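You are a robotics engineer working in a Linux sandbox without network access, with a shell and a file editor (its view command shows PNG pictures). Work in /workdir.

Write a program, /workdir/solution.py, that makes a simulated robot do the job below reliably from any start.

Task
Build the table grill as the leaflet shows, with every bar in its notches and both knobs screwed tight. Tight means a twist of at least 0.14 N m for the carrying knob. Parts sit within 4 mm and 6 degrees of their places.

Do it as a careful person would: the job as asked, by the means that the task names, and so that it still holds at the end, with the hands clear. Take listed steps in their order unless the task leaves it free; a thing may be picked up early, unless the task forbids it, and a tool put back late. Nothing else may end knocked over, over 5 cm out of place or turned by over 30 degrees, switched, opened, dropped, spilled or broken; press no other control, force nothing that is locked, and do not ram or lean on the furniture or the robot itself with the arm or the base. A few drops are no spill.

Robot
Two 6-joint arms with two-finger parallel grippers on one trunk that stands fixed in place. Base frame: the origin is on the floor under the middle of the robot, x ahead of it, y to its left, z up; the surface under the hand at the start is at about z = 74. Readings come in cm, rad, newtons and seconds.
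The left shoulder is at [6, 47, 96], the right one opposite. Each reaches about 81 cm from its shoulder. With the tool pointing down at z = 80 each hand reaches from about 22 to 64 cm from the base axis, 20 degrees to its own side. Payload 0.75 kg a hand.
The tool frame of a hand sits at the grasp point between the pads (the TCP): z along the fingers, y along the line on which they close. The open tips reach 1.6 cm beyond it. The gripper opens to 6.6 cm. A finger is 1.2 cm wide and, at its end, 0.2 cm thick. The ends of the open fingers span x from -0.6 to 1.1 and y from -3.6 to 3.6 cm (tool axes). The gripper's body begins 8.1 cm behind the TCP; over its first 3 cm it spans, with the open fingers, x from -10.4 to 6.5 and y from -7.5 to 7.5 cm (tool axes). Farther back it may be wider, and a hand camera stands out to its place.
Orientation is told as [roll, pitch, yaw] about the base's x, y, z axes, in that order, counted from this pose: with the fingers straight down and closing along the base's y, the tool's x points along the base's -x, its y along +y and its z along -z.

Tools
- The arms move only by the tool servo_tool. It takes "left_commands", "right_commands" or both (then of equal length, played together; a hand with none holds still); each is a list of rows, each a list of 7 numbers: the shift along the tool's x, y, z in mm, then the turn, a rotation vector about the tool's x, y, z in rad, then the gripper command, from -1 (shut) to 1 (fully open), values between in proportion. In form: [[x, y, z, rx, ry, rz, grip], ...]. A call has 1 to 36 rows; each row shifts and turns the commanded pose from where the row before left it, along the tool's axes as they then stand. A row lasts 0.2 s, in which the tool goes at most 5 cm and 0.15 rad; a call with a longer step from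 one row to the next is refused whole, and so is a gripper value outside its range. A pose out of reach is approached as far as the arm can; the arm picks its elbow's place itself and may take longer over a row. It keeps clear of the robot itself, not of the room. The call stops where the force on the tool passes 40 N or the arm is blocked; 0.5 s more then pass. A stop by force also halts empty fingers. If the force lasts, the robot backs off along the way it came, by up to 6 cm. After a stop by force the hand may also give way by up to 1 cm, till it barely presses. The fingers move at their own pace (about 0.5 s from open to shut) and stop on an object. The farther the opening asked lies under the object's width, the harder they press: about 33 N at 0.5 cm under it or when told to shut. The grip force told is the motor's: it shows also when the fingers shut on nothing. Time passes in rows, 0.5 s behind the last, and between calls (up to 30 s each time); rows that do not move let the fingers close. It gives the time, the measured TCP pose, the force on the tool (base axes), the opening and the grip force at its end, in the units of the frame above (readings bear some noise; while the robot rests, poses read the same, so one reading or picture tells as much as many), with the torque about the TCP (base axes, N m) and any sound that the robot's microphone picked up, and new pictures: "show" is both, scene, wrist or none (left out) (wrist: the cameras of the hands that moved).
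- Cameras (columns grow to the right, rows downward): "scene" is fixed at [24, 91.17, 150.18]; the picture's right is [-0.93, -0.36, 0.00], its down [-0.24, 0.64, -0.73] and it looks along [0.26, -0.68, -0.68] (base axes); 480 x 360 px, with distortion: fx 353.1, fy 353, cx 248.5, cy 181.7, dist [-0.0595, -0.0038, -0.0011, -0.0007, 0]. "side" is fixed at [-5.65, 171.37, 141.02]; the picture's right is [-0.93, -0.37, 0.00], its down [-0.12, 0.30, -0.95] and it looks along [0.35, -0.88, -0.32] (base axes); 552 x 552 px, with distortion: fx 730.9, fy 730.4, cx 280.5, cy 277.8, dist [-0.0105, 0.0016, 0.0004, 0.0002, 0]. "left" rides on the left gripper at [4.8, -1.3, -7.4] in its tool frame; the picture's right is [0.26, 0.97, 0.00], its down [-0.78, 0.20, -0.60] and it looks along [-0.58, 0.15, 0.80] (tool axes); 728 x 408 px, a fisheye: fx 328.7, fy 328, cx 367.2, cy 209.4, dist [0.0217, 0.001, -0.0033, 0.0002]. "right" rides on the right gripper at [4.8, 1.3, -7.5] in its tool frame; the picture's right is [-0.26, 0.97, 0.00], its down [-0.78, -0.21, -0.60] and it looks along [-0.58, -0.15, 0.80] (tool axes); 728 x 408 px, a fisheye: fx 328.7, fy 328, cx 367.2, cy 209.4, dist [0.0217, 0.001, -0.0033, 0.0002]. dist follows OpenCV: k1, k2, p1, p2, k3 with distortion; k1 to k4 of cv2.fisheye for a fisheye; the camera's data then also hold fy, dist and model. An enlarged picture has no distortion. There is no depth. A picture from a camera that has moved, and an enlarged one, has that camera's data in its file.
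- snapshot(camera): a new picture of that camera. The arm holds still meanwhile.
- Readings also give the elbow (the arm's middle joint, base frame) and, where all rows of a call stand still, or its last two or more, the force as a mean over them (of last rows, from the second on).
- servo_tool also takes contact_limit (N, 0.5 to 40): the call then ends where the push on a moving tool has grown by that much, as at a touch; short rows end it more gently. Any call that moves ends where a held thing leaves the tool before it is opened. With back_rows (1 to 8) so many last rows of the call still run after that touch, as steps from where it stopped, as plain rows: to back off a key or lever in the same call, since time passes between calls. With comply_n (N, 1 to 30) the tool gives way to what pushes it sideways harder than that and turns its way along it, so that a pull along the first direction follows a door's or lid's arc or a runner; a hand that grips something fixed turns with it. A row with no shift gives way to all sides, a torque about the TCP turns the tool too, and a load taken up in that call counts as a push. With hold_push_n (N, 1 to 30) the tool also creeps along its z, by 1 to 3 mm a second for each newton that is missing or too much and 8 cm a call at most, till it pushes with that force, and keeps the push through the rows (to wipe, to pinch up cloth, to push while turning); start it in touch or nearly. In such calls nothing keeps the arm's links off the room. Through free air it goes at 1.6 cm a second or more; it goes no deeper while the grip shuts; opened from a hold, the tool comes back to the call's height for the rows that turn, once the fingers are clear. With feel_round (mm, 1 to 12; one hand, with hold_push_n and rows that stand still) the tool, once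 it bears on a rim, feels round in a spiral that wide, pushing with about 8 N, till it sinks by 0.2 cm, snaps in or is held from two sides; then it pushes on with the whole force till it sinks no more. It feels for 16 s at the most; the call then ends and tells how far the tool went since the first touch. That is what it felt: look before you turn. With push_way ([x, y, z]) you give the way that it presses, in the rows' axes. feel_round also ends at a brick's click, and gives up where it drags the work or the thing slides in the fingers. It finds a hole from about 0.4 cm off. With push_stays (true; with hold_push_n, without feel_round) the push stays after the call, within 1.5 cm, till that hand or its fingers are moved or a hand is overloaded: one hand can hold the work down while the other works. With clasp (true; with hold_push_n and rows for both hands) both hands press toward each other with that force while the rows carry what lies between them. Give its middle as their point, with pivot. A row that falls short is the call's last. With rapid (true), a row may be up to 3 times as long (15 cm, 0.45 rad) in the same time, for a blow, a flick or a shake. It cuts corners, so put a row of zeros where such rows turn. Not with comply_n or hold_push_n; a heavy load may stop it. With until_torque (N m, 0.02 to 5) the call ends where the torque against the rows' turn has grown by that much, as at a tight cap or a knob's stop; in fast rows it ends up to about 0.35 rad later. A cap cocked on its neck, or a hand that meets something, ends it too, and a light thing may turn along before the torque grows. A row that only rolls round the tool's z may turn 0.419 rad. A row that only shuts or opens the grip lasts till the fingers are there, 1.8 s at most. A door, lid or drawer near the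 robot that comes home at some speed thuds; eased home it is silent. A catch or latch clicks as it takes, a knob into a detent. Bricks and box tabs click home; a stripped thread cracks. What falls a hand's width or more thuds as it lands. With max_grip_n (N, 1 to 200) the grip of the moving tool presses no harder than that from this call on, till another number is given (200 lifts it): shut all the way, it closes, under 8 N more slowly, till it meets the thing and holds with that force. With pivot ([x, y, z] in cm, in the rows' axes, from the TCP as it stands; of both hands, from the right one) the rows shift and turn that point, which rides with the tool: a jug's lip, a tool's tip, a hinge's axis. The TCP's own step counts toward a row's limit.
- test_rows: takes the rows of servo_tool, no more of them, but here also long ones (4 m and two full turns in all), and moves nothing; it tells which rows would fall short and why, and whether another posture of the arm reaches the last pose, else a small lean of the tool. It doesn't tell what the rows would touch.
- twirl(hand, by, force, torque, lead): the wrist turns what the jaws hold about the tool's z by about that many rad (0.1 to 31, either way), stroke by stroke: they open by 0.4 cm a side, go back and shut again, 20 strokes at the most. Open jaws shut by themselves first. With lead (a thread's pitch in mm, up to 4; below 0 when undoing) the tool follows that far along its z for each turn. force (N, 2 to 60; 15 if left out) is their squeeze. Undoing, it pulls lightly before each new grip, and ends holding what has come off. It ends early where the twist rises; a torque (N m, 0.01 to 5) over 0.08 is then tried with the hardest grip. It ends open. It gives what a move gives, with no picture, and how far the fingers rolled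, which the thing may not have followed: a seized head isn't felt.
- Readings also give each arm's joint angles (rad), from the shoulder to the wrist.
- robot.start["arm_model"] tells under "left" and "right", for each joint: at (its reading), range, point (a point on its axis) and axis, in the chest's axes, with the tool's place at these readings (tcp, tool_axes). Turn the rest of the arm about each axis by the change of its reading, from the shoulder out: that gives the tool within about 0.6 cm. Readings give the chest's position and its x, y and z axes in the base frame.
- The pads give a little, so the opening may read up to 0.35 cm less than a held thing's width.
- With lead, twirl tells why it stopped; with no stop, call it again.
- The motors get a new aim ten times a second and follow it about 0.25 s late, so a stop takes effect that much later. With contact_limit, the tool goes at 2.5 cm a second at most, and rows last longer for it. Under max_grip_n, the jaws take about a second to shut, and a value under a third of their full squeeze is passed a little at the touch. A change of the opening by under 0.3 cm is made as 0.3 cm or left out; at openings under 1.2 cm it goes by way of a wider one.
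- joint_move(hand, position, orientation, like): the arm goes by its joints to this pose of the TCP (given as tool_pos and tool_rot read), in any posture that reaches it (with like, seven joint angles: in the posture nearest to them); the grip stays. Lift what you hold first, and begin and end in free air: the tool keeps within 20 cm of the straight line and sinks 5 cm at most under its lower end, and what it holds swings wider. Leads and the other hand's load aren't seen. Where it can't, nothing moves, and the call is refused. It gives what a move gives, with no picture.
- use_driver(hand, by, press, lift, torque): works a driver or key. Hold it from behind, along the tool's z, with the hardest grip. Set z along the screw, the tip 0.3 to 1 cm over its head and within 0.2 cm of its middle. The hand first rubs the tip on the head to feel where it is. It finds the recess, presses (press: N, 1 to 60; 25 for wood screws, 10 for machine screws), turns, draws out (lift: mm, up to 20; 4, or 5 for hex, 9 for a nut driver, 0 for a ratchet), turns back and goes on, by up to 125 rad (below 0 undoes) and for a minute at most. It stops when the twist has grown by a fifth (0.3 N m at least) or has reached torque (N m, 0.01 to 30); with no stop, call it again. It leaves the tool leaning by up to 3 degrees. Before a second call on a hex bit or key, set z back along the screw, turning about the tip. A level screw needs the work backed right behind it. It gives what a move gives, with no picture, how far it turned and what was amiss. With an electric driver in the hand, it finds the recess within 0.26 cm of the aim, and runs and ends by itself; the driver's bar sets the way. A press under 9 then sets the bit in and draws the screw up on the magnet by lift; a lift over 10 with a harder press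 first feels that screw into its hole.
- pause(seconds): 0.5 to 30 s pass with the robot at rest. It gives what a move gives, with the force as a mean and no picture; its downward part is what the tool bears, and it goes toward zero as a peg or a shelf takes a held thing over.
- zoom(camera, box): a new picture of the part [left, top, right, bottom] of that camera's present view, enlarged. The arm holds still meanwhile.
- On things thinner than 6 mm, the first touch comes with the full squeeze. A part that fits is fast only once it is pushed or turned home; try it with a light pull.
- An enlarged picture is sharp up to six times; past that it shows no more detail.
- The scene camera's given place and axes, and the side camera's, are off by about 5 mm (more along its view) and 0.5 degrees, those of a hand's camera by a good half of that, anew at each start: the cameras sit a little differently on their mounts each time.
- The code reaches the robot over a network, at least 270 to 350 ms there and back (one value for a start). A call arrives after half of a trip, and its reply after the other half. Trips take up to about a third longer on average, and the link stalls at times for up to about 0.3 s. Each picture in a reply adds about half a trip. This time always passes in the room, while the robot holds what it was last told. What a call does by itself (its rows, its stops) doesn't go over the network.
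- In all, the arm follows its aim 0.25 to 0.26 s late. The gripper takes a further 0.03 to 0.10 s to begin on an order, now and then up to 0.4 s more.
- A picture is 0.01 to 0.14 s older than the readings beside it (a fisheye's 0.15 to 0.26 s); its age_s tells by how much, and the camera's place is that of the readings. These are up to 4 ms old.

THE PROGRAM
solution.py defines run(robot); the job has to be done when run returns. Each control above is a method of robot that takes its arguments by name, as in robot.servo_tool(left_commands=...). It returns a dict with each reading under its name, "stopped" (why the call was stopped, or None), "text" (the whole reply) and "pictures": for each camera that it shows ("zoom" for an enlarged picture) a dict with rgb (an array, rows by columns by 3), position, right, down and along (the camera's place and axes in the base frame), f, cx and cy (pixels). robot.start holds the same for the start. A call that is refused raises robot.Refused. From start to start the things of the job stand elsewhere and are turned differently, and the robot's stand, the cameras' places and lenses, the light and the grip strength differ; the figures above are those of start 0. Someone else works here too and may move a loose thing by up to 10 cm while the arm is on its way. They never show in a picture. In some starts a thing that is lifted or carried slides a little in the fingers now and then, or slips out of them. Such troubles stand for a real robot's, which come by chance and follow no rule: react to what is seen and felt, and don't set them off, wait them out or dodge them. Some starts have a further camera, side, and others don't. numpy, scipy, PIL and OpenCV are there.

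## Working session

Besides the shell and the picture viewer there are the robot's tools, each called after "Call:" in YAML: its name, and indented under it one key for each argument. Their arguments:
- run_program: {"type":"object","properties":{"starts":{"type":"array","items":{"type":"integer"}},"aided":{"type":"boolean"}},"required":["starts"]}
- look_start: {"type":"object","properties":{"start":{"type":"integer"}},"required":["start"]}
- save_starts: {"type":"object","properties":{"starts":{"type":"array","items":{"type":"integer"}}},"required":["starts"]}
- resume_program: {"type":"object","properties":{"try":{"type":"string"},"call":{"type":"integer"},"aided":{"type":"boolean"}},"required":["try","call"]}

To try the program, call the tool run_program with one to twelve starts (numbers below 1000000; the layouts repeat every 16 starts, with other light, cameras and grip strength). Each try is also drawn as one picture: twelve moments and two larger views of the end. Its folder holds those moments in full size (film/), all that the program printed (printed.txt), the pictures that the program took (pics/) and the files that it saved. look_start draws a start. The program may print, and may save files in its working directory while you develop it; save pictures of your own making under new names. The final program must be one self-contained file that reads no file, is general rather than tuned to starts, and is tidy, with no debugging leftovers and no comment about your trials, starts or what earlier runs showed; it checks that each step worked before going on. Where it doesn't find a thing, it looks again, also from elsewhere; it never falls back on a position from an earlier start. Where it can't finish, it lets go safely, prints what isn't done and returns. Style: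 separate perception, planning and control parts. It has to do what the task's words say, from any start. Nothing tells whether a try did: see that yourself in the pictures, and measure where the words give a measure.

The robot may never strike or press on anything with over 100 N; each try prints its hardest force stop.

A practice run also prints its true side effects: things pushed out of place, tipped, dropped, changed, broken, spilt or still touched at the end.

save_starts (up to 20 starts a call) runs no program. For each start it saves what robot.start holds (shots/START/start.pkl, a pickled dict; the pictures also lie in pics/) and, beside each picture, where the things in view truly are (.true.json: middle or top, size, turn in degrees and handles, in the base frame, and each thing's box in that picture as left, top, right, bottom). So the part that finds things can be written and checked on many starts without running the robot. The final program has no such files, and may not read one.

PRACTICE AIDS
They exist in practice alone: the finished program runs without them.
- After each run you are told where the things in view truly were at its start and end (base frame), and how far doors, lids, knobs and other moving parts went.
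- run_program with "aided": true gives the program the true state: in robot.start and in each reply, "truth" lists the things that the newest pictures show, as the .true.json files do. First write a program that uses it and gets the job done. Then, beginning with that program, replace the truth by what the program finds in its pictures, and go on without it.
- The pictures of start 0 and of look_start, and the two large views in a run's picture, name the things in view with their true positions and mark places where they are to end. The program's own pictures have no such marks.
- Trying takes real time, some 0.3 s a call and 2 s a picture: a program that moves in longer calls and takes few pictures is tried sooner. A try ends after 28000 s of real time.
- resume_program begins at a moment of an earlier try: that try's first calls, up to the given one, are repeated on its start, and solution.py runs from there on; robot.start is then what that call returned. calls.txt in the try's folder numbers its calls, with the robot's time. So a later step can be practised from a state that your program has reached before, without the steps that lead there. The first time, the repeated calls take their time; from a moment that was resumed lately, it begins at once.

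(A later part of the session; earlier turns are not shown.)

```bash
cd /workdir/dev; cat src/60_plan.py src/62_drag.py
```

```text
# ======================================================================================
# Planning: grips.  Costs are arrays over [arm, grip, symmetry of the thing].
# ======================================================================================

SIDES = list(SHOULDERS)
NEVER, RELAY = 1e3, 4.0
PLAY_TO_TAKE, PLAY_TO_LEAVE = 1.2, 1.0

# For each kind: its width between the pads, and the spots (along, height) for the fingertips.
PINCHES = {
    "brick": (5.2, [(0, 1.3), (1.5, 1.3), (3.0, 1.3)]),
    "cup": (3.2, [(0, 1.7)]),
    "gutter": (2.2, [(0, 0.7), (2.0, 0.7), (4.0, 0.7), (8.0, 0.7)]),
    "frame": (0.4, [(2.1, 6.0), (3.6, 5.7), (5.8, 5.7)]),
    "bearer": (0.4, [(0, 1.6), (3.6, 0.8), (7.2, 0.8)]),
    "bar": (1.8, [(0, 0.9), (2.0, 0.9), (3.5, 0.9), (6.3, 0.9)]),
    "back plate": (0.26, [(0, 9.2), (3.0, 9.2), (6.0, 9.2)]),
    "knob": (3.0, [(0, 2.6)]),
}
# The firebox is held by its walls: their widths, their middles, and the spots along them.
HANDLES = [(1.5, upright(s * 11.85, 0, np.pi / 2, 0), [(0, 3.3), (2.2, 3.3), (4.2, 3.3)]) for s in (-1, 1)] + [
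    (1.92, upright(0, 7.66, 0, 0), [(0, 3.3), (4.0, 3.3), (8.0, 3.3)]), (0.3, upright(0, -6.85, 0, 0), [(3.6, 3.3), (9.0, 3.3)])]


class Grips:
    """The ways to hold a kind of thing, as poses of the tool in the thing's frame."""

    def __init__(self, kind):
        handles = HANDLES if kind == "firebox" else [(PINCHES[kind][0], UPRIGHT, PINCHES[kind][1])]
        order = 1 if kind == "firebox" else 16 if kind in ROUND else 2
        tilts = np.radians(np.arange(-60 if kind == "firebox" else 0, 61, 10))
        point = np.zeros(3) if kind == "knob" else FINGERTIP
        rows = []
        for (width, frame, spots), tilt, flip in itertools.product(handles, tilts, (0, np.pi)):
            R = about(1, tilt) @ FINGERS_DOWN @ about(2, flip)
            for along, height in {(s * along, height) for along, height in spots for s in (-1, 1)}:
                rows.append((frame @ pose(R, (along, 0, height) - R @ point), width, tilt, along))
        poses, self.width, tilt, along = map(np.array, zip(*rows))
        self.kind, self.vertical = kind, tilt == 0
        self.turns = np.array([pose(about(2, k * 2 * np.pi / order)) for k in range(order)])
        self.poses = self.turns @ poses[:, None]
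        self.cost = 0.5 * (tilt / 0.6) ** 2 + (kind != "firebox") * (along / 5.0) ** 2
        aloft = upright(60, 0, z=2 * TABLE)
        self.cost[Obstacles([Thing(kind, aloft)]).clearance(self.balls(aloft, 0.1, 0.0))[:, 0] < 0] = NEVER
        self.cost[[self.snags(T, width) for T, width in zip(poses, self.width)]] = NEVER

    def snags(self, T, width):
        """Whether the fingers would catch on the thing itself, on their way down or as they shut."""
        points = shape_of(self.kind).points
        above = np.concatenate([points - lift * UP for lift in np.arange(0.0, 4.0, 0.7)])
        return any(fingers(round(width + play, 1)).distance(apply(inv(T), X)).min() < 0 for play, X in ((0.1, points), (0.6, above)))

    def balls(self, T, play, doubt):
        """The open hand in every grip on a thing at T, swollen by the doubt far from the fingertips."""
        balls = np.array([hand_balls(round(width + play, 1)) for width in self.width])[:, None]
        tools = T @ self.poses
        X = balls[..., :3] @ tools[..., :3, :3].swapaxes(-1, -2) + tools[..., None, :3, 3]
        radii = balls[..., 3:] + doubt * (FINGERTIP[2] - balls[..., 2:3])
        return np.concatenate([X, np.broadcast_to(radii, X.shape[:-1] + (1,))], -1)

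    def crowding(self, T, obstacles, play, doubt=0.02):
        room = obstacles.clearance(self.balls(T, play, doubt), 1.2)
        return np.where(room > 0.1, 0.15 / np.maximum(room, 0.1), NEVER)

    def strain(self, T, least=0.04):
        """How near to their limits the arms come, in the grips and above them; T may be a stack of poses."""
        tools = T[..., None, None, :, :] @ self.poses
        room = np.stack([np.minimum(*(joint_room(joints_for(side, shifted(tools, lift * UP))) for lift in (0, 4.5)))
                         for side in SIDES], -3)
        return np.where(room > least, 0.15 / np.maximum(room, least), NEVER)

    def to_take(self, T, obstacles):
        return self.cost[:, None] + self.strain(T) + self.crowding(T, obstacles, PLAY_TO_TAKE)

    def to_leave(self, T, obstacles, seated):
        return self.strain(T) + self.crowding(T, obstacles, PLAY_TO_LEAVE) + self.awkward(seated)

    def awkward(self, seated):
        """A knob is screwed on with the tool along its axis."""
        return NEVER * (seated and self.kind == "knob") * ~self.vertical[:, None]


grips_of = lru_cache(None)(Grips)


# ======================================================================================
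# Planning: which part goes where
# ======================================================================================

@dataclass
class Transfer:
    """One arm takes a part in a grip and leaves it, turned by a symmetry, at a goal, which may be a seat."""
    part: Thing
    side: str
    row: int
    grip: np.ndarray
    origin: np.ndarray
    goal: np.ndarray
    turn: np.ndarray
    seat: np.ndarray = None
    setbacks: int = 0


def transfer(part, take, leave, goal, seat=None):
    """The best transfer for the given costs of taking and of leaving."""
    grips = grips_of(part.kind)
    arm, row = np.unravel_index((take.min(-1) + leave.min(-1)).argmin(), take.shape[:2])
    first, last = take[arm, row].argmin(), leave[arm, row].argmin()
    turn = grips.turns[last] @ inv(grips.turns[first])
    return Transfer(part, SIDES[arm], row, grips.poses[row, first], part.T, goal, turn, seat)


def pair_costs(kind, takes, leaves):
    """For [part, seat]: the cost of one transfer, and the cost when a part may also be handed on."""
    takes, leaves = np.min(takes, -1), np.min(leaves, -1)
    direct = (takes[:, None] + leaves[None]).min((-1, -2))
    relayed = RELAY + takes.min((-1, -2))[:, None] + leaves.min((-1, -2))[None]
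    return direct, direct if kind in PLATES else np.minimum(direct, relayed)


def cells(X):
    return np.rint((np.asarray(X)[..., :2] - (MAP_X[0], MAP_Y[0])) / CELL).astype("i4")


def distance_map(things):
    """For each cell of the table, how far it lies from the nearest of these things."""
    free = np.ones((len(MAP_X), len(MAP_Y)), "u1")
    for thing in things:
        cv2.fillConvexPoly(free, cv2.convexHull(cells(apply(thing.T, thing.shape.corners))[:, ::-1].copy()), 0)
    return ndimage.distance_transform_edt(free) * CELL


def room_on(distances, kind, T, below=99.0):
    """The least value of a map under a thing, or under its lowest part; T may be a stack of poses."""
    points = shape_of(kind).points
    points = points[points[:, 2] < below]
    points = points[::1 + len(points) // 150]
    i, j = np.moveaxis(cells(points @ T[..., :3, :3].swapaxes(-1, -2) + T[..., None, :3, 3]), -1, 0)
    return distances[np.clip(i, 0, len(MAP_X) - 1), np.clip(j, 0, len(MAP_Y) - 1)].min(-1)


class Bench:
    """What is known of the table and of the things on it, and the plans that follow from it."""

    def __init__(self, things, table):
        self.things, self.table = things, table

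    @property
    def firebox(self):
        return self.all("firebox")[0]

    def all(self, kind):
        return [thing for thing in self.things if thing.kind == kind]

    def but(self, *left_out):
        return [thing for thing in self.things if thing not in left_out]

    def occupant(self, seat):
        return next((thing for thing in self.things if thing.seat is seat), None)

    def loose(self, kind):
        return [thing for thing in self.all(kind) if thing.seat is None]

    def vacant(self, kind):
        """The numbers of the seats that still wait for this kind of part."""
        return [n for n, seat in enumerate(dict(STEPS)[kind]) if not self.occupant(seat)]

    def slack_knobs(self):
        return [knob for knob in self.all("knob") if knob.seat is not None and not knob.tight]

    def progress(self):
        return sum((thing.seat is not None) + thing.tight for thing in self.things)

    def undone(self):
        """What is still to be done, in words."""
        return ([f"{len(self.vacant(kind))} x {kind} not in place" for kind, _ in STEPS if self.vacant(kind)]
                + ["a knob not tight" for _ in self.slack_knobs()])

    def move(self, thing, T):
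        """Puts a thing, with all that it carries, at a new pose."""
        change = T @ inv(thing.T)
        for other in self.things:
            if other is thing or other.carrier is thing:
                other.T = change @ other.T

    def taking(self, part):
        return grips_of(part.kind).to_take(part.T, Obstacles(self.but(part)))

    def grip_to_turn(self, knob):
        """The arm that best turns a seated knob, and its grip."""
        plan = transfer(knob, self.taking(knob) + grips_of("knob").awkward(True), self.taking(knob), knob.T)
        return plan.side, plan.grip

    def next_transfer(self, kind, seats):
        """The transfer that best brings a step forward; a seated part may be moved on to a farther seat."""
        grips, parts = grips_of(kind), self.all(kind)
        if not self.loose(kind):
            raise Trouble(f"a {kind} is missing")
        takes = [self.taking(part) for part in parts]
        goals = [self.firebox.T @ seat for seat in seats]
        leaves = [grips.to_leave(goal, Obstacles(self.but(self.occupant(seat))), True) for goal, seat in zip(goals, seats)]
        direct, costs = pair_costs(kind, takes, leaves)
        stays = np.array([[part.seat is seat for seat in seats] for part in parts])
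        pairs = [(i, j) for i, j in zip(*linear_sum_assignment(np.where(stays, -1.0, costs))) if not self.occupant(seats[j])]
        for i, j in sorted(pairs, key=lambda pair: (direct[pair] >= NEVER, -leaves[pair[1]].min())):
            if direct[i, j] < NEVER:
                return transfer(parts[i], takes[i], leaves[j], goals[j], seats[j])
            plan = self.to_spot(parts[i], leaves[j]) if costs[i, j] < NEVER else None
            if plan:
                return plan
        raise Trouble(f"no arm can bring a {kind} to its place")

    def to_spot(self, part, onward=None, ghosts=()):
        """A transfer to a free spot of the table, from which the part can go on at the given costs."""
        grips, things = grips_of(part.kind), self.but(part) + list(ghosts)
        yaws = [0.0] if part.kind in ROUND else np.arange(6) * np.pi / 6
        spots = np.array([upright(*spot) for spot in itertools.product(range(22, 62, 2), range(-50, 51, 2), yaws)])
        room = room_on(np.minimum(self.table, distance_map(things)), part.kind, spots)
        spots, room = spots[room > 2.0], room[room > 2.0]
        take, obstacles = self.taking(part), Obstacles(things)
        onward = grips.cost[:, None] + (np.zeros(take.shape) if onward is None else onward)

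        def both_ways(leave, again):
            return (take.min(-1) + leave.min(-1)).min((-1, -2)) + (again.min(-1) + onward.min(-1)).min((-1, -2))

        strain = grips.strain(spots, 0.1)
        rough = both_ways(strain, strain) + 2 / np.minimum(room, 5) + 0.01 * np.linalg.norm(spots[:, :3, 3] - part.middle, axis=1)
        best, plan = NEVER, None
        for n in np.argsort(rough)[:60]:
            if rough[n] < best:
                leave = strain[n] + grips.crowding(spots[n], obstacles, PLAY_TO_TAKE)
                cost = rough[n] + both_ways(leave, leave) - both_ways(strain[n], strain[n])
                if cost < best:
                    best, plan = cost, transfer(part, take, leave, spots[n])
        return plan


# ======================================================================================
# Planning: where the firebox is to stand so that the arms reach all its seats, and how
# both hands drag it there
# ======================================================================================

@dataclass
class Drag:
    """The poses that the firebox passes, and each hand's row among its grips."""
    path: np.ndarray
    rows: dict


@lru_cache(None)
def seat_crowding():
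    """For each kind and seat, what the grill built so far adds to the cost of each grip."""
    F = upright(100, 0)
    built, costs = [Thing("firebox", F)], {}
    for kind, seats in STEPS:
        grips, new = grips_of(kind), [Thing(kind, F @ seat) for seat in seats]
        built += new
        costs[kind] = [grips.crowding(part.T, Obstacles([thing for thing in built if thing is not part]), PLAY_TO_LEAVE)
                       + grips.awkward(True) for part in new]
    return costs


def seat_costs(kind, poses):
    """The costs of leaving a part, by [pose of the firebox, seat], with some reach to spare."""
    return np.stack([grips_of(kind).strain(poses @ seat, 0.12) + crowding
                     for seat, crowding in zip(dict(STEPS)[kind], seat_crowding()[kind])], 1)


def building_costs(bench, poses):
    """For each pose of the firebox, what all the transfers would cost."""
    total, kinds = np.zeros(len(poses)), ["firebox"] + [kind for kind, _ in STEPS]
    for kind in sorted(kinds[1:], key=lambda kind: kind not in PLATES):
        later = Obstacles([thing for thing in bench.things if thing.kind not in kinds[:kinds.index(kind) + 1]])
        takes = [grips_of(kind).to_take(part.T, later) for part in bench.loose(kind)]
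        takes = [take if take.min() < NEVER else 0 * take for take in takes]
        alive = np.flatnonzero(total < NEVER)
        for n, leaves in zip(alive, seat_costs(kind, poses[alive])[:, bench.vacant(kind)] if takes else ()):
            costs = pair_costs(kind, takes, leaves)[1]
            total[n] += costs[linear_sum_assignment(costs)].sum()
    return total


def drag_paths(A, B):
    """Some ways over the table from one pose to another: straight, or bowed, and turning early or late."""
    a, b, turn = A[:2, 3], B[:2, 3], wrap(yaw_of(B) - yaw_of(A))
    steps = np.linspace(0, 1, 3 + int(max(np.linalg.norm(b - a), 14 * abs(turn)) / 1.5))
    for bow, power in itertools.product(((0, 0), (0, 3), (-3, 0), (0, -3), (0, 6)), (1.0, 2.5, 0.5)):
        yield np.array([upright(*(a + t * (b - a) + 4 * t * (1 - t) * np.array(bow)), yaw_of(A) + turn * t ** power) for t in steps])


def handles_for(path, obstacles):
    """The rows of two grips, far enough apart, in which the hands can take the firebox along a path."""
    grips = grips_of("firebox")
    costs = (grips.cost[:, None] + grips.strain(path, 0.1).max(0))[..., 0]
    if costs.min(1).max() < NEVER:
        costs += np.max([grips.crowding(T, obstacles, PLAY_TO_TAKE, 0.1)[:, 0] for T in path], 0)
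        tips = grips.poses[:, 0, :3, 3]
        apart = np.linalg.norm(tips[:, None] - tips, axis=2)
        costs = costs[0, :, None] + costs[1] + 0.1 * np.maximum(24 - apart, 0) + 0.3 * np.linalg.norm(
            tips[:, None, :2] + tips[:, :2], axis=2) / 2 + NEVER * (apart < 15)
        for rows in itertools.islice(zip(*np.unravel_index(np.argsort(costs, axis=None), costs.shape)), 40):
            left, right = ([arm_balls(side, joints_for(side, T @ grips.poses[row, 0]), 3.0) for T in path[::3]]
                           for side, row in zip(SIDES, rows))
            if costs[rows] < NEVER and all(ball_gaps(a, b).min() > 3.0 for a, b in zip(left, right)):
                return dict(zip(SIDES, rows))
    return None


def too_near(distances, path):
    room = room_on(distances, "firebox", path)
    return room.min() < min(1.5, room[0] - 0.1)


def plan_drag(bench):
    """The drag that makes the building easiest, or None where the firebox had best stay."""
    start = laid_down(bench.firebox.T, UPRIGHT)
    loose = [thing for thing in bench.things if thing.kind in PINCHES and thing.carrier is None]
    fixed = [thing for thing in bench.but(bench.firebox, *loose) if thing.carrier is not bench.firebox]
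    free = np.minimum(MAP_X[:, None] - STAND.high[0], distance_map(fixed))
    distances = [distance_map([thing]) for thing in loose]
    poses = np.array([upright(x, y, yaw_of(start) + turn) for x, y, turn in itertools.product(
        range(28, 52, 2), range(-14, 13, 2), np.radians(np.arange(-104, 105, 8)))])
    poses = poses[(room_on(free, "firebox", poses) > 2.0) & (room_on(bench.table, "firebox", poses, 1.0) > 2.5)]
    efforts = [3.0 + 0.05 * np.linalg.norm(T[:3, 3] - start[:3, 3]) + abs(wrap(yaw_of(T) - yaw_of(start))) for T in poses]
    costs = building_costs(bench, poses) + efforts + 2.0 * (room_on(bench.table, "firebox", poses) < 0.5)
    least = costs + sum(RELAY * (room_on(distance, "firebox", poses) < 1.5) for distance in distances)
    best, plan = building_costs(bench, start[None])[0], None
    for n in np.argsort(least)[:200]:
        for path in drag_paths(start, poses[n]) if least[n] < min(best, NEVER) else ():
            in_the_way = [thing for thing, distance in zip(loose, distances) if too_near(distance, path)]
            cost = costs[n] + RELAY * len(in_the_way)
            if cost < best and not too_near(free, path) and room_on(bench.table, "firebox", path, 1.0).min() > 2.5:
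                rows = handles_for(path, Obstacles(bench.but(bench.firebox, *in_the_way)))
                if rows:
                    best, plan = cost, Drag(path, rows)
    return plan


def next_errand(bench, path):
    """A transfer that is due before the building: of a part that lies in the firebox's way, or will be out of reach."""
    kinds = [kind for kind, _ in STEPS]
    grill = [Thing("firebox", path[-1])] + [Thing(kind, path[-1] @ seat) for kind, seats in STEPS for seat in seats]
    ghosts = grill + [Thing("firebox", T) for T in path[:-1:2]]
    for kind in ("knob", "cup", "gutter", "brick", "bar"):
        parts, leaves = bench.loose(kind), seat_costs(kind, path[-1:])[0, bench.vacant(kind)]
        if not parts:
            continue
        built = ["firebox"] + kinds[:kinds.index(kind) + 1]
        by_then = Obstacles([thing for thing in grill if thing.kind in built] + [thing for thing in bench.things if thing.kind not in built])
        blocking = [part.carrier is None and too_near(distance_map([part]), path) for part in parts]
        takes = [bench.taking(part) if blocks else grips_of(kind).to_take(part.T, by_then) for part, blocks in zip(parts, blocking)]
        direct, costs = pair_costs(kind, takes, leaves)
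        for i, j in zip(*linear_sum_assignment(np.where(np.c_[blocking], costs.clip(RELAY), costs))):
            if blocking[i] or takes[i].min() >= NEVER or (kind in ROUND and direct[i, j] >= NEVER):
                plan = bench.to_spot(parts[i], leaves[j], ghosts) or (blocking[i] and bench.to_spot(parts[i], None, ghosts))
                if plan:
                    return plan
    return None
```

```bash
cd /workdir/dev; cat src/70_control.py
```

```text
# ======================================================================================
# Control
# ======================================================================================

class Arm:
    """One arm: its readings, its command, and what it holds.

    The joints are soft and stick: each stays put until its command leads it by a dead band.  The
    command is therefore sent that much ahead, with a bias that is learnt from every move.
    """
    BAND = np.array([0.0018, 0.0048, 0.0022, 0.002, 0.0026, 0.0016])
    BAND_PER_TORQUE = np.array([0.0, 0.0019, 0.0012, 0.0, 0.0, 0.0])
    SAG_PER_TORQUE = np.array([0.0, -0.0012, -0.0006, 0.0, 0.0, 0.0])
    RUN_UP = np.array([0.004, 0.012, 0.012, 0.006, 0.008, 0.006])
    WRIST_STIFFNESS = 15.0

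    def __init__(self, side, start):
        self.side = side
        self.note(start)
        picture = start["pictures"][side]
        camera = pose(nearest_rotation(np.c_[picture["right"], picture["down"], picture["along"]]), picture["position"])
        self.calibration = Calibration(side, inv(tool_pose(side, self.read)) @ camera)
        self.focal, self.picture_size = picture["f"], np.array(picture["rgb"].shape[1::-1])
        self.command, self.way, self.bias = self.read.copy(), np.zeros(6), np.zeros(6)
        self.opening = WIDE_OPEN
        self.held, self.hold = None, None

    def note(self, reply):
        R = Rotation.from_euler("xyz", reply[self.side + "_tool_rot"]).as_matrix() @ FINGERS_DOWN
        self.read = joints_for(self.side, pose(R, reply[self.side + "_tool_pos"]))
        self.gap = max(0.0, reply[self.side + "_finger_gap"])
        self.torque = -float(R[:, 2] @ reply[self.side + "_ft_torque"])

    @property
    def q(self):
        return self.read + self.calibration.offsets(self.read)

    @property
    def T(self):
        return tool_pose(self.side, self.q)

    @property
    def rig(self):
        if self.held is None:
            return Rig(self.side, self.gap)
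        points = self.held.shape.points
        return Rig(self.side, self.gap, apply(self.hold, points[::1 + len(points) // 120]))

    def grips(self, kind):
        """Whether the shut fingers stand as far apart as such a part is wide."""
        width = PINCHES[kind][0]
        return max(width - 0.45, width / 2) < self.gap < width + 0.3

    def band(self, read):
        return self.BAND + self.BAND_PER_TORQUE * np.abs(gravity_torques(self.side, read))

    def rest(self, read):
        """The command that would hold the joints at a reading if they had no friction."""
        return read + self.bias + self.SAG_PER_TORQUE * gravity_torques(self.side, read)

    def lead(self, postures):
        """The commands that take the joints through these postures, and the way each slides last."""
        commands, command, way, at = [], self.command, self.way, self.read
        for q in postures:
            goal = q - self.calibration.offsets(q)
            moves = np.abs(goal - at) > np.where((goal - at) * way > 0, 0.0002, 0.0015)
            way, at = np.where(moves, np.sign(goal - at), way), np.where(moves, goal, at)
            command = np.where(moves, self.rest(goal) + way * self.band(goal), command)
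            commands.append(command)
        return commands, way

    def learn(self, before, gain):
        """After a free move from the reading before: the joints that slid show their bias."""
        surplus = self.command - self.rest(self.read) - self.way * self.band(self.read)
        slid = np.abs(self.read - before) > 0.003
        self.bias += gain * surplus * (slid | (self.way * surplus > 0))


def paced(paths, speed):
    """Resamples the arms' paths, which have equally many postures, into rows that ease in and out."""
    lengths = 0
    for side, path in paths.items():
        poses = [tool_pose(side, q) for q in path]
        steps = [untwist(inv(A) @ B) for A, B in zip(poses, poses[1:])]
        lengths = np.maximum(lengths, [max(np.linalg.norm(d[:3]), 32 * np.linalg.norm(d[3:]), 20 * np.abs(b - a).max())
                                       for d, a, b in zip(steps, path, path[1:])])
    covered = np.r_[0, np.cumsum(lengths + 1e-9)]
    pace = np.ones(1)
    while speed * pace.sum() < covered[-1]:
        ramp = np.arange(len(pace) + 1)
        pace = np.minimum(1, np.minimum(0.35 * (ramp + 1), 0.12 * 2.0 ** ramp[::-1]))
    marks = np.cumsum(pace) / pace.sum() * covered[-1]
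    return {side: np.stack([np.interp(marks, covered, joint) for joint in np.transpose(path)], 1)
            for side, path in paths.items()}


class Control:
    """Moves the arms and takes the pictures."""

    def __init__(self, robot):
        self.robot = robot
        self.arms = {side: Arm(side, robot.start) for side in SHOULDERS}

    def other(self, arm):
        return self.arms["left" if arm.side == "right" else "right"]

    def call(self, tool, **arguments):
        """Uses one of the robot's tools and notes the readings."""
        try:
            reply = getattr(self.robot, tool)(**arguments)
        except self.robot.Refused as refusal:
            raise Trouble(f"the robot refused a call: {refusal}") from refusal
        for arm in self.arms.values() if tool == "servo_tool" else ():
            arm.note(reply)
            if arm.held:
                arm.held.T = arm.T @ arm.hold
        return reply

    def send(self, commands, **options):
        """Plays the arms' joint commands as rows; returns why the robot stopped, or None."""
        arms = [self.arms[side] for side in commands]
        rows, before = [], [arm.command for arm in arms]
        for after in zip(*commands.values()):
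            for parts in itertools.count(1 + int(np.abs(np.subtract(after, before)).max() / 0.41)):
                poses = [[tool_pose(arm.side, a + t * (b - a)) for t in np.linspace(0, 1, parts + 1)]
                         for arm, a, b in zip(arms, before, after)]
                steps = np.array([[untwist(inv(A) @ B) for A, B in zip(way, way[1:])] for way in poses]).round(9)
                shift, turn = (np.linalg.norm(half, axis=-1).max() for half in np.split(steps, 2, -1))
                if not steps[..., :5].any() or (shift < 4.9 and turn < 0.147):
                    break
            rows += list(steps.transpose(1, 0, 2) * [10, 10, 10, 1, 1, 1])
            before = after
        for first in range(0, len(rows), 36):
            lists = {arm.side + "_commands": [row[i].tolist() + [2 * arm.opening / WIDE_OPEN - 1] for row in rows[first:first + 36]]
                     for i, arm in enumerate(arms)}
            stopped = self.call("servo_tool", **lists, **options)["stopped"]
            if stopped:
                for arm in arms:
                    arm.command, arm.way = arm.read.copy(), np.zeros(6)
                return stopped
        for arm, command in zip(arms, before):
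            arm.command = command
        return None

    def follow(self, paths, speed=4.0, gain=0.5):
        """Moves the arms along their paths at this many cm a row, and learns from it with this gain."""
        commands, before = {}, {side: self.arms[side].read for side in paths}
        for side, postures in paced(paths, speed).items():
            arm = self.arms[side]
            commands[side], arm.way = arm.lead(postures)
            commands[side].append(commands[side][-1])
        stopped = self.send(commands)
        if stopped:
            raise Trouble(f"the arm was stopped: {stopped}")
        for side in paths:
            self.arms[side].learn(before[side], gain)

    def slide(self, arm, T, speed=1.0, gain=0.5):
        """Moves the tool straight to a pose."""
        self.follow({arm.side: straight(arm.side, arm.T, T)}, speed, gain)

    def descend(self, arm, T, gain=0.7):
        """Comes down on a pose in free air, after a run-up that sets every joint sliding one way."""
        q = joints_for(arm.side, T)
        step = q - joints_for(arm.side, shifted(T, UP))
        start = q - np.copysign(np.maximum(np.abs(step), arm.RUN_UP), step + 0.001)
        self.follow({arm.side: [arm.q, start]}, 1.5, 0.0)
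        self.follow({arm.side: [start, q]}, 0.6, gain)

    def aim(self, arm, T, tolerance):
        """Comes down on a pose again and again, until the tool stands that near to its plumb line."""
        bias = arm.bias.copy()
        for attempt in range(8):
            self.descend(arm, T, 0.4 if attempt else 0.6)
            error = (arm.T - T)[:3, 3]
            if attempt and error[2] > 0.55:
                arm.bias = bias
                raise Trouble(f"something is in the way of the {arm.side} hand")
            if np.linalg.norm(error * [1, 1, 0.25]) < tolerance * (1 + 0.08 * attempt):
                return

    def lower(self, arm, T, depth, stage=0.8):
        """Goes on straight down from a pose, stage by stage, unless something holds the tool up."""
        poses = [shifted(T, -drop * UP) for drop in np.linspace(0, depth, 1 + math.ceil(depth / stage))]
        for A, B in zip(poses, poses[1:]):
            self.follow({arm.side: straight(arm.side, A, B)}, 0.6, 0.0)
            if arm.T[2, 3] > B[2, 3] + 0.55:
                return

    def relax(self, arms):
        """Takes the push out of the arms' commands."""
        for arm in arms:
            arm.way = np.zeros(6)
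        self.send({arm.side: [arm.rest(arm.read)] * 2 for arm in arms})

    def roll(self, arm, angle):
        """Commands the wrist alone to an angle."""
        arm.way = arm.way * [1, 1, 1, 1, 1, 0]
        stopped = self.send({arm.side: [np.r_[arm.command[:5], angle]] * 2})
        if stopped:
            raise Trouble(f"the wrist was stopped: {stopped}")

    def twist_tight(self, arm, torque):
        """Twists what the fingers hold, a little at a time; returns whether it stands up to this torque."""
        felt = [0.0]
        while len(felt) < 30 and (len(felt) < 4 or max(felt[-2:]) > 0.3 * torque):
            self.roll(arm, arm.command[5] + max(0.012, (1.3 * torque - felt[-1]) / arm.WRIST_STIFFNESS))
            felt.append(arm.torque)
            if min(felt[-2:]) > torque:
                return True
        return np.mean(felt[-5:]) > 0.75 * torque

    def set_fingers(self, openings, force=200):
        for side, opening in openings.items():
            self.arms[side].opening = min(WIDE_OPEN, max(0.0, opening))
        self.send({side: [self.arms[side].command] * 2 for side in openings}, max_grip_n=force)

    def picture(self, arm, window=None):
        """A view from the arm's camera, enlarged where a window of its picture is given."""
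        if window is None:
            picture = self.call("snapshot", camera=arm.side)["pictures"][arm.side]
        else:
            picture = self.call("zoom", camera=arm.side, box=[int(edge) for edge in window])["pictures"]["zoom"]
        other = self.other(arm)
        return arm.calibration.place(View(picture, arm.side, arm.read, arm.gap, arm_balls(other.side, other.q, other.gap)))
```

```bash
cd /workdir/dev; cat src/80_job.py
```

```text
# ======================================================================================
# The job
# ======================================================================================

# Where the left camera stands and looks in the survey; the right one's are mirrored.
SURVEY = [((28, 48, 112), (45, 56)), ((40, 42, 112), (60, 50)), ((25, 32, 112), (38, 36)),
          ((40, 24, 112), (60, 28)), ((25, 16, 112), (36, 17)), ((27, 4, 114), (45, 0))]
# Views of the firebox for the calibration: azimuth from the shoulder, elevation, distance and roll.
ROUND_TRIP = [(0.7, 1.0, 30, -0.8), (0, 1.2, 32, 0.9), (-0.7, 0.9, 30, 0), (0, 0.75, 30, -1.2), (0.3, 1.1, 26, 1.6)]
PARKING = {side: joints_for(side, pose(FINGERS_DOWN, (30, shoulder[1], 106))) for side, shoulder in SHOULDERS.items()}
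# How far a part goes down from where it first meets its seat.
DEPTH = {"brick": 0.6, "cup": 1.0, "gutter": 1.0, "frame": 2.6, "bearer": 1.8, "bar": 1.1, "back plate": 2.2, "knob": 0.6}
# Where a part is aimed in the tries at seating it, counted from its seat along the firebox's axes.
PROBES = [(0, 0), (0, 0), (0.1, 0.1), (-0.1, -0.1), (0.1, -0.1), (-0.1, 0.1), (0, 0)]
# The wrist turns a knob from -STROKE to STROKE.  The torque of a tight knob, in N m, allows for the wrist's friction.
STROKE, TIGHT = 2.85, 0.28
# How many troubles in a row end the job.
PATIENCE = 5


class Job:
    def __init__(self, robot):
        self.control = Control(robot)
        self.arms = self.control.arms
        self.bench = Bench([], None)
        self.gauge = Gauge(self.bench)
        self.plan, self.site, self.fallen = None, None, set()

    # ---- Moving about ------------------------------------------------------------------

    def obstacles(self, arm):
        other = self.control.other(arm)
        return Obstacles(self.bench.but(arm.held, other.held), other.rig.balls(other.q))

    def make_room(self, arm, postures):
        """Sends the other arm aside if it is in the way of these postures."""
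        other = self.control.other(arm)
        if ball_gaps(np.concatenate([arm.rig.balls(q) for q in postures]), other.rig.balls(other.q)).min() < 3.0:
            self.go(other, PARKING[other.side])

    def go(self, arm, q):
        """Takes an arm through free air to a posture."""
        if sweep(arm.q, q) < 0.3:
            return
        other = self.control.other(arm)
        way = route(arm.rig, arm.q, q, self.obstacles(arm))
        if way is None and other.held is None and sweep(other.q, PARKING[other.side]) > 3:
            aside = route(other.rig, other.q, PARKING[other.side], self.obstacles(other))
            if aside:
                self.control.follow({other.side: filled(aside)})
                way = route(arm.rig, arm.q, q, self.obstacles(arm))
        if way is None:
            raise Trouble(f"the {arm.side} arm finds no free way")
        self.control.follow({arm.side: filled(way)}, 3.0 if arm.held else 4.0)

    def open_wide(self, arm):
        if arm.opening < WIDE_OPEN:
            self.control.set_fingers({arm.side: WIDE_OPEN})

    def look(self, arm, eye, target, roll=0.0):
        """A view from the eye at the target, or None where the arm cannot get there."""
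        obstacles = self.obstacles(arm)
        postures = [q for q in aimed(arm.side, arm.calibration.mount, np.array(eye, float), np.array(target, float))
                    if tool_pose(arm.side, q)[2, 3] > TABLE + 15 and obstacles.clearance(arm_balls(arm.side, q, WIDE_OPEN)) > 2]
        if not postures:
            return None
        self.go(arm, min(postures, key=lambda q: abs(wrap(q[5] - q[0] - roll)) + 0.3 * abs(q[3])))
        self.open_wide(arm)
        return self.control.picture(arm)

    def overview(self, arm, shift=(0, 0, 0)):
        """Views of the arm's half of the table."""
        other, mirror = self.control.other(arm), (1, np.sign(SHOULDERS[arm.side][1]), 1)
        self.go(other, PARKING[other.side])
        views = [self.look(arm, np.add(eye, shift) * mirror, np.multiply((x, y, TABLE), mirror)) for eye, (x, y) in SURVEY]
        return [view for view in views if view]

    def look_round(self, arm, target, stations):
        """Yields views of a point from several sides."""
        (x, y, _), sign = SHOULDERS[arm.side] - target, np.sign(SHOULDERS[arm.side][1])
        for azimuth, elevation, distance, roll in stations:
            view = self.look(arm, target + distance * bearing(math.atan2(y, x) + sign * azimuth, elevation), target, sign * roll)
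            if view:
                yield view

    # ---- Finding everything ------------------------------------------------------------

    def survey(self):
        """Looks over the table, calibrates both arms on the firebox, and charts the things."""
        views, sightings = [], []
        calibrations = {side: arm.calibration for side, arm in self.arms.items()}
        for arm in self.arms.values():
            new = self.overview(arm)
            arm.calibration.measure_mount(new[:4])
            chart = Chart([arm.calibration.place(view) for view in new][-3:], np.full((len(MAP_X), len(MAP_Y)), 9.0))
            guesses = chart.candidates("firebox", UPRIGHT, 3)
            seen = sight_firebox(new[-1], [T for score, T in guesses if score > 0.8 * guesses[0][0]], 1.2)
            sightings.append((new[-1], seen))
            T = calibrate(calibrations, agreeing(sightings))
            for view in self.look_round(arm, T[:3, 3] + 3 * UP, ROUND_TRIP):
                new.append(view)
                sightings.append((view, sight_firebox(view, [T], 0.8)))
                T = calibrate(calibrations, agreeing(sightings))
            views += new
        self.bench.things = [Thing("firebox", T)]
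        self.take_stock([calibrations[view.side].place(view) for view in views])

    def take_stock(self, views):
        """Charts all things; while a part is missing, looks again from other places."""
        for shift in ((5, 4, -3), (-2, -5, -6), None):
            chart = Chart(views)
            self.bench.things, self.bench.table = chart.take_stock(self.bench.things, self.fallen), chart.table
            if shift is None or not any(chart.missing(kind) for kind, _ in STEPS):
                return
            views = views + [view for arm in self.arms.values() for view in self.overview(arm, shift)]

    def locate(self, arm, thing):
        """Measures a thing in the arm's present view."""
        lean, tip = (0.05, 0.03) if thing.carrier is self.bench.firebox else (0.05 if thing.carrier else 0.006, 0.006)
        level = pose(thing.T[:3, :3].T @ about(2, yaw_of(thing.T)), thing.shape.centre)
        free = freedom([0.4, 0.4, 0.25], [lean, tip, 0.3 / max(thing.shape.radius, 5.0)], level)
        seen = fit(thing.shape, thing.T, free, [self.control.picture(arm)], self.bench.but(thing), 3)
        if seen.share < 0.35:
            raise Trouble(f"the {thing.kind} is not where it was")
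        self.bench.move(thing, seen.T)

    # ---- Taking and leaving ------------------------------------------------------------

    def reach_for(self, arm, thing, grip, width):
        """Measures a thing from close by and sets the open fingers round it."""
        T = thing.T @ grip
        self.make_room(arm, [joints_for(arm.side, shifted(T, up * UP)) for up in (0, 10)])
        self.go(arm, lookout(arm.side, T, self.obstacles(arm)))
        self.open_wide(arm)
        self.locate(arm, thing)
        T = thing.T @ grip
        self.control.set_fingers({arm.side: width + PLAY_TO_TAKE})
        self.go(arm, joints_for(arm.side, shifted(T, 4 * UP)))
        self.control.aim(arm, shifted(T, 2.4 * UP), 0.2)
        self.control.lower(arm, shifted(T, 2.4 * UP), 2.4, 1.2)
        if np.linalg.norm((arm.T - T)[:3, 3]) > 0.55:
            raise Trouble(f"the fingers do not get round the {thing.kind}")

    def take(self, arm, part, grip):
        self.reach_for(arm, part, grip, PINCHES[part.kind][0])
        hold = inv(arm.T) @ part.T
        self.control.set_fingers({arm.side: 0.0})
        if not arm.grips(part.kind):
            raise Trouble(f"the fingers missed the {part.kind}")
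        rise = 2.5 + (DEPTH[part.kind] if part.carrier is self.bench.firebox else 1.4 if part.carrier else 0.0)
        arm.held, arm.hold = part, twist(untwist(hold @ grip) * [1, 0, 1, 0, 1, 0]) @ inv(grip)
        part.carrier = part.seat = None
        self.control.slide(arm, shifted(arm.T, rise * UP))

    def let_go(self, arm, part):
        T, arm.held = arm.T, None
        self.control.set_fingers({arm.side: PINCHES[part.kind][0] + PLAY_TO_LEAVE})
        self.control.slide(arm, shifted(T, 4 * UP))

    def put_down(self, arm, goal):
        part, T = arm.held, goal @ inv(arm.hold)
        self.make_room(arm, [joints_for(arm.side, shifted(T, up * UP)) for up in (0, 8)])
        self.go(arm, joints_for(arm.side, shifted(T, 4 * UP)))
        self.control.aim(arm, shifted(T, 2.2 * UP), 0.18)
        self.control.lower(arm, shifted(T, 2.2 * UP), 2.6, 1.3)
        self.let_go(arm, part)
        part.T = laid_down(part.T, UPRIGHT)

    # ---- Seating -----------------------------------------------------------------------

    def post_watcher(self, arm, part, postures):
        """Brings the other arm to where it sees the part that this one holds, clear of these postures."""
        watcher = self.control.other(arm)
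        obstacles = Obstacles(self.bench.things, np.concatenate([arm.rig.balls(q) for q in postures + [arm.q]]))
        self.go(watcher, best_viewpoint(watcher, arm, part, self.bench, obstacles))
        self.open_wide(watcher)

    def pictures(self, arm, part):
        """Views of a part by the grill from the arm beside it and, enlarged, from the other one."""
        watcher = self.control.other(arm)
        return self.control.picture(arm), self.control.picture(watcher, window(watcher, part))

    def measure_held(self, arm, seat):
        """Measures the held part against the grill; returns where its seat truly is."""
        part = arm.held
        for slack in (1.0, 3.0):
            views = self.pictures(arm, part)
            seen = self.gauge.measure(part, hold_freedom(arm.hold, slack), *views)
            if seen.share:
                part.T, arm.hold, goal = seen.T, inv(arm.T) @ seen.T, self.bench.firebox.T @ seat
                return pose(goal[:3, :3], self.gauge.stud(part, views)) if part.kind == "knob" else goal
        raise Trouble(f"the {part.kind} is not seen in the hand")

    def seat(self, arm, seat, turn):
        """Lowers the held part into its seat, guided by both cameras."""
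        part, goal = arm.held, self.bench.firebox.T @ seat
        depth, rest, tolerance = DEPTH[part.kind], THREAD * (part.kind == "knob"), 0.06 if part.kind == "knob" else 0.1

        def tool_at(x, y, z):
            T = shifted(goal, rest * UP + self.bench.firebox.T[:3, :3] @ (x, y, z)) @ turn @ inv(arm.hold)
            if joint_room(joints_for(arm.side, T)) < -0.2:
                raise Trouble(f"the {part.kind} has turned too far in the fingers")
            return T

        postures = [joints_for(arm.side, tool_at(0, 0, z)) for z in (0, depth + 2.0)]
        self.make_room(arm, postures)
        self.go(arm, joints_for(arm.side, tool_at(0, 1.2 * (part.kind == "back plate"), depth + 2.0)))
        self.post_watcher(arm, part, postures)
        goal = self.measure_held(arm, seat)
        for x, y in PROBES:
            self.control.slide(arm, tool_at(0, 0, depth + 1.6))
            self.control.descend(arm, tool_at(0, 0, depth + 0.7))
            goal = self.measure_held(arm, seat)
            self.control.aim(arm, tool_at(x, y, depth + 0.4), tolerance)
            self.control.lower(arm, tool_at(x, y, depth + 0.4), depth + 0.6)
            goal = self.measure_held(arm, seat)
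            if seated(part, goal):
                return
        raise Trouble(f"the {part.kind} does not go into its seat")

    def confirm(self, arm, part):
        """Checks that a part which has been let go sits in its seat."""
        seen = self.gauge.measure(part, freedom(0.15, 0.02, pose(None, part.shape.centre)), *self.pictures(arm, part))
        part.T = seen.T
        if not (seen.share and seated(part, self.bench.firebox.T @ part.seat)):
            part.seat = None
            raise Trouble(f"the {part.kind} did not stay in its seat")

    def deliver(self, plan):
        """Brings the held part to its goal."""
        arm, part = self.arms[plan.side], plan.part
        if plan.seat is None:
            self.put_down(arm, plan.goal @ plan.turn)
        else:
            self.seat(arm, plan.seat, plan.turn)
            self.let_go(arm, part)
            part.carrier, part.seat = self.bench.firebox, plan.seat
            self.confirm(arm, part)
        self.plan = None

    def carry_out(self, plan):
        self.plan = plan
        self.take(self.arms[plan.side], plan.part, plan.grip)
        self.deliver(plan)

    # ---- Screwing ----------------------------------------------------------------------

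    def wind_back(self, arm, knob, height):
        """Turns the open hand back, measuring the knob from round about, and sets it on the knob's axis."""
        self.control.set_fingers({arm.side: PINCHES["knob"][0] + PLAY_TO_TAKE})
        views = []
        for angle in (0.7 * STROKE, 0.0, -STROKE):
            self.control.roll(arm, angle)
            views.append(self.control.picture(arm))
        seen = fit(knob.shape, knob.T, freedom(0.15, 0.01), views, self.bench.but(knob))
        if seen.share > 0.2:
            knob.T = seen.T
        q = joints_for(arm.side, pose(FINGERS_DOWN, knob.T[:3, 3] + height * UP))
        T = tool_pose(arm.side, np.r_[q[:5], arm.q[5]])
        if np.linalg.norm((arm.T - T)[:3, 3] * [1, 1, 0.3]) > 0.13:
            self.control.aim(arm, T, 0.07)
        self.control.relax([arm])

    def screw(self, knob):
        """Runs a knob down its thread in a light grip, which slips at the end, and tightens it in a firm one."""
        side, grip = self.bench.grip_to_turn(knob)
        arm, q = self.arms[side], joints_for(side, knob.T @ grip)
        self.make_room(arm, [np.r_[q[:5], angle] for angle in np.linspace(-STROKE, STROKE, 12)])
        self.reach_for(arm, knob, grip, PINCHES["knob"][0])
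        self.control.relax([arm])
        for stroke in range(13):
            self.wind_back(arm, knob, grip[2, 3])
            if (knob.T - self.bench.firebox.T @ knob.seat)[2, 3] < 0.3:
                self.control.set_fingers({side: 0.0})
                knob.tight = arm.grips("knob") and self.control.twist_tight(arm, TIGHT)
                if knob.tight:
                    self.let_go(arm, knob)
                    return
            self.control.set_fingers({side: 0.0}, max(7.0, 2.0 * stroke - 7.0))
            if not arm.grips("knob"):
                raise Trouble("the fingers missed the knob")
            self.control.roll(arm, STROKE)
        raise Trouble("the knob does not get tight")

    # ---- Bringing the firebox within reach -----------------------------------------------

    def drag(self, drag):
        firebox, grips, arms = self.bench.firebox, grips_of("firebox"), list(self.arms.values())
        for arm in arms:
            self.reach_for(arm, firebox, grips.poses[drag.rows[arm.side], 0], grips.width[drag.rows[arm.side]])
            if np.linalg.norm((firebox.T - drag.path[0])[:2, 3]) > 1.0:
                raise Trouble("the firebox has been moved")
        self.control.set_fingers({side: 0.0 for side in self.arms})
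        holds = {arm.side: inv(drag.path[0]) @ arm.T for arm in arms}
        path = drag.path
        for _ in range(4):
            self.control.follow({side: [joints_for(side, T @ hold) for T in path] for side, hold in holds.items()}, 0.8, 0.0)
            now = pose_between(*[[apply(T, FINGERTIP) for T in tools] for tools in (holds.values(), [arm.T for arm in arms])])
            self.bench.move(firebox, now)
            lag = drag.path[-1] @ inv(now)
            if np.linalg.norm(apply(lag @ now, firebox.shape.corners) - apply(now, firebox.shape.corners), axis=1).max() < 0.5:
                break
            path = [now, lag @ path[-1]]
        self.control.relax(arms)
        self.control.set_fingers({side: grips.width[row] + PLAY_TO_TAKE for side, row in drag.rows.items()})
        self.control.follow({arm.side: [arm.q, joints_for(arm.side, shifted(arm.T, 4 * UP))] for arm in arms}, 1.0)
        self.go(arms[0], lookout(arms[0].side, now @ holds[arms[0].side], self.obstacles(arms[0])))
        self.open_wide(arms[0])
        self.locate(arms[0], firebox)

    def run_errands(self, path):
        for _ in range(8):
            errand = next_errand(self.bench, path)
            if errand is None:
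                return
            self.carry_out(errand)

    def bring_firebox(self):
        """Drags the firebox to where the arms reach its seats, unless it stands there already."""
        if self.site is not None and np.abs(self.bench.firebox.T - self.site)[:2, 3].max() < 1.5:
            return
        for _ in range(3):
            drag = plan_drag(self.bench)
            if drag is None:
                break
            self.run_errands(drag.path)
            self.drag(drag)
        self.run_errands(self.bench.firebox.T[None])
        self.site = self.bench.firebox.T

    # ---- The leaflet's steps, and what to do after trouble -----------------------------------

    def assemble(self):
        for kind, seats in STEPS:
            for _ in range(4 * len(seats) + 2):
                if kind == "knob" and self.bench.slack_knobs():
                    self.screw(self.bench.slack_knobs()[0])
                elif self.bench.vacant(kind):
                    self.carry_out(self.bench.next_transfer(kind, seats))
                else:
                    break
            else:
                raise Trouble(f"a {kind} does not get to its place")

    def inspect(self):
        """Looks the grill over from both sides and forgets the parts that are out of their seats; returns the views."""
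        views = []
        for arm in self.arms.values():
            other = self.control.other(arm)
            self.go(other, PARKING[other.side])
            views += self.look_round(arm, self.bench.firebox.T[:3, 3] + 8 * UP, ROUND_TRIP[:3])
        for part in self.gauge.displaced(views):
            self.forget(part)
        return views

    def forget(self, part):
        self.bench.things = self.bench.but(part)
        self.fallen.add(part.kind)

    def withdraw(self):
        """Opens the hands that hold nothing, and lifts both hands clear of what is near."""
        self.control.relax(self.arms.values())
        for arm in self.arms.values():
            if arm.held and not arm.grips(arm.held.kind):
                self.forget(arm.held)
                arm.held = None
            if arm.held is None and arm.opening < WIDE_OPEN and (arm.opening == 0 or arm.opening < arm.gap - 0.1):
                self.control.set_fingers({arm.side: max(arm.gap + PLAY_TO_TAKE, 2.0)})
            if self.obstacles(arm).clearance(arm.rig.balls(arm.q)) < 2.5:
                self.control.slide(arm, shifted(arm.T, 5 * UP))

    def find_firebox(self, views):
        chart = Chart(views, self.bench.table)
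        chart.find_carrier("firebox", self.bench.things)
        self.bench.move(self.bench.firebox, chart.known[0].T)

    def recover(self):
        """Finds out how things stand.  A part that is still held gets one more try before it is put back."""
        self.withdraw()
        plan, views = self.plan, []
        if plan:
            arm, spot = self.arms[plan.side], plan.part.middle
            plan.setbacks += 1
            grips_of(plan.part.kind).cost[plan.row] += 0.4
            if arm.held and plan.setbacks == 1:
                free = self.control.other(arm)
                self.find_firebox(self.overview(free)[-3:] + list(self.look_round(free, self.bench.firebox.middle, ROUND_TRIP[:3])))
                return
            if arm.held:
                self.put_down(arm, plan.origin)
            self.plan = None
            self.forget(plan.part)
            self.go(self.control.other(arm), PARKING[self.control.other(arm).side])
            views += self.look_round(arm, spot, ROUND_TRIP[:3])
        views += [view for arm in self.arms.values() for view in self.overview(arm)]
        if self.bench.progress():
            self.find_firebox(views)
            views += self.inspect()
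        self.take_stock(views)

    def build(self):
        """Works on after each trouble, until the grill is done or too many come without any progress."""
        troubles, progress = 0, 0
        while troubles < PATIENCE:
            try:
                if self.bench.table is None:
                    self.survey()
                elif troubles:
                    self.recover()
                if self.plan:
                    self.deliver(self.plan)
                self.bring_firebox()
                self.assemble()
                self.inspect()
                if not self.bench.undone():
                    return
                raise Trouble("a part is out of its seat")
            except (Trouble, np.linalg.LinAlgError) as trouble:
                print(f"Trouble: {trouble}.")
                troubles = 1 if self.bench.progress() > progress else troubles + 1
                progress = max(progress, self.bench.progress())

    def finish(self):
        """Lets go and takes the hands clear."""
        for _ in range(3):
            try:
                self.withdraw()
                for arm in self.arms.values():
                    if arm.held:
                        self.put_down(arm, self.plan.origin)
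                    self.go(arm, PARKING[arm.side])
                return
            except Trouble as trouble:
                print(f"Trouble: {trouble}.")


def run(robot):
    work(Job(robot))


def work(job):
    job.build()
    job.finish()
    undone = job.bench.undone()
    print("Not done: " + ", ".join(undone) + "." if undone else "The grill is built.")
```

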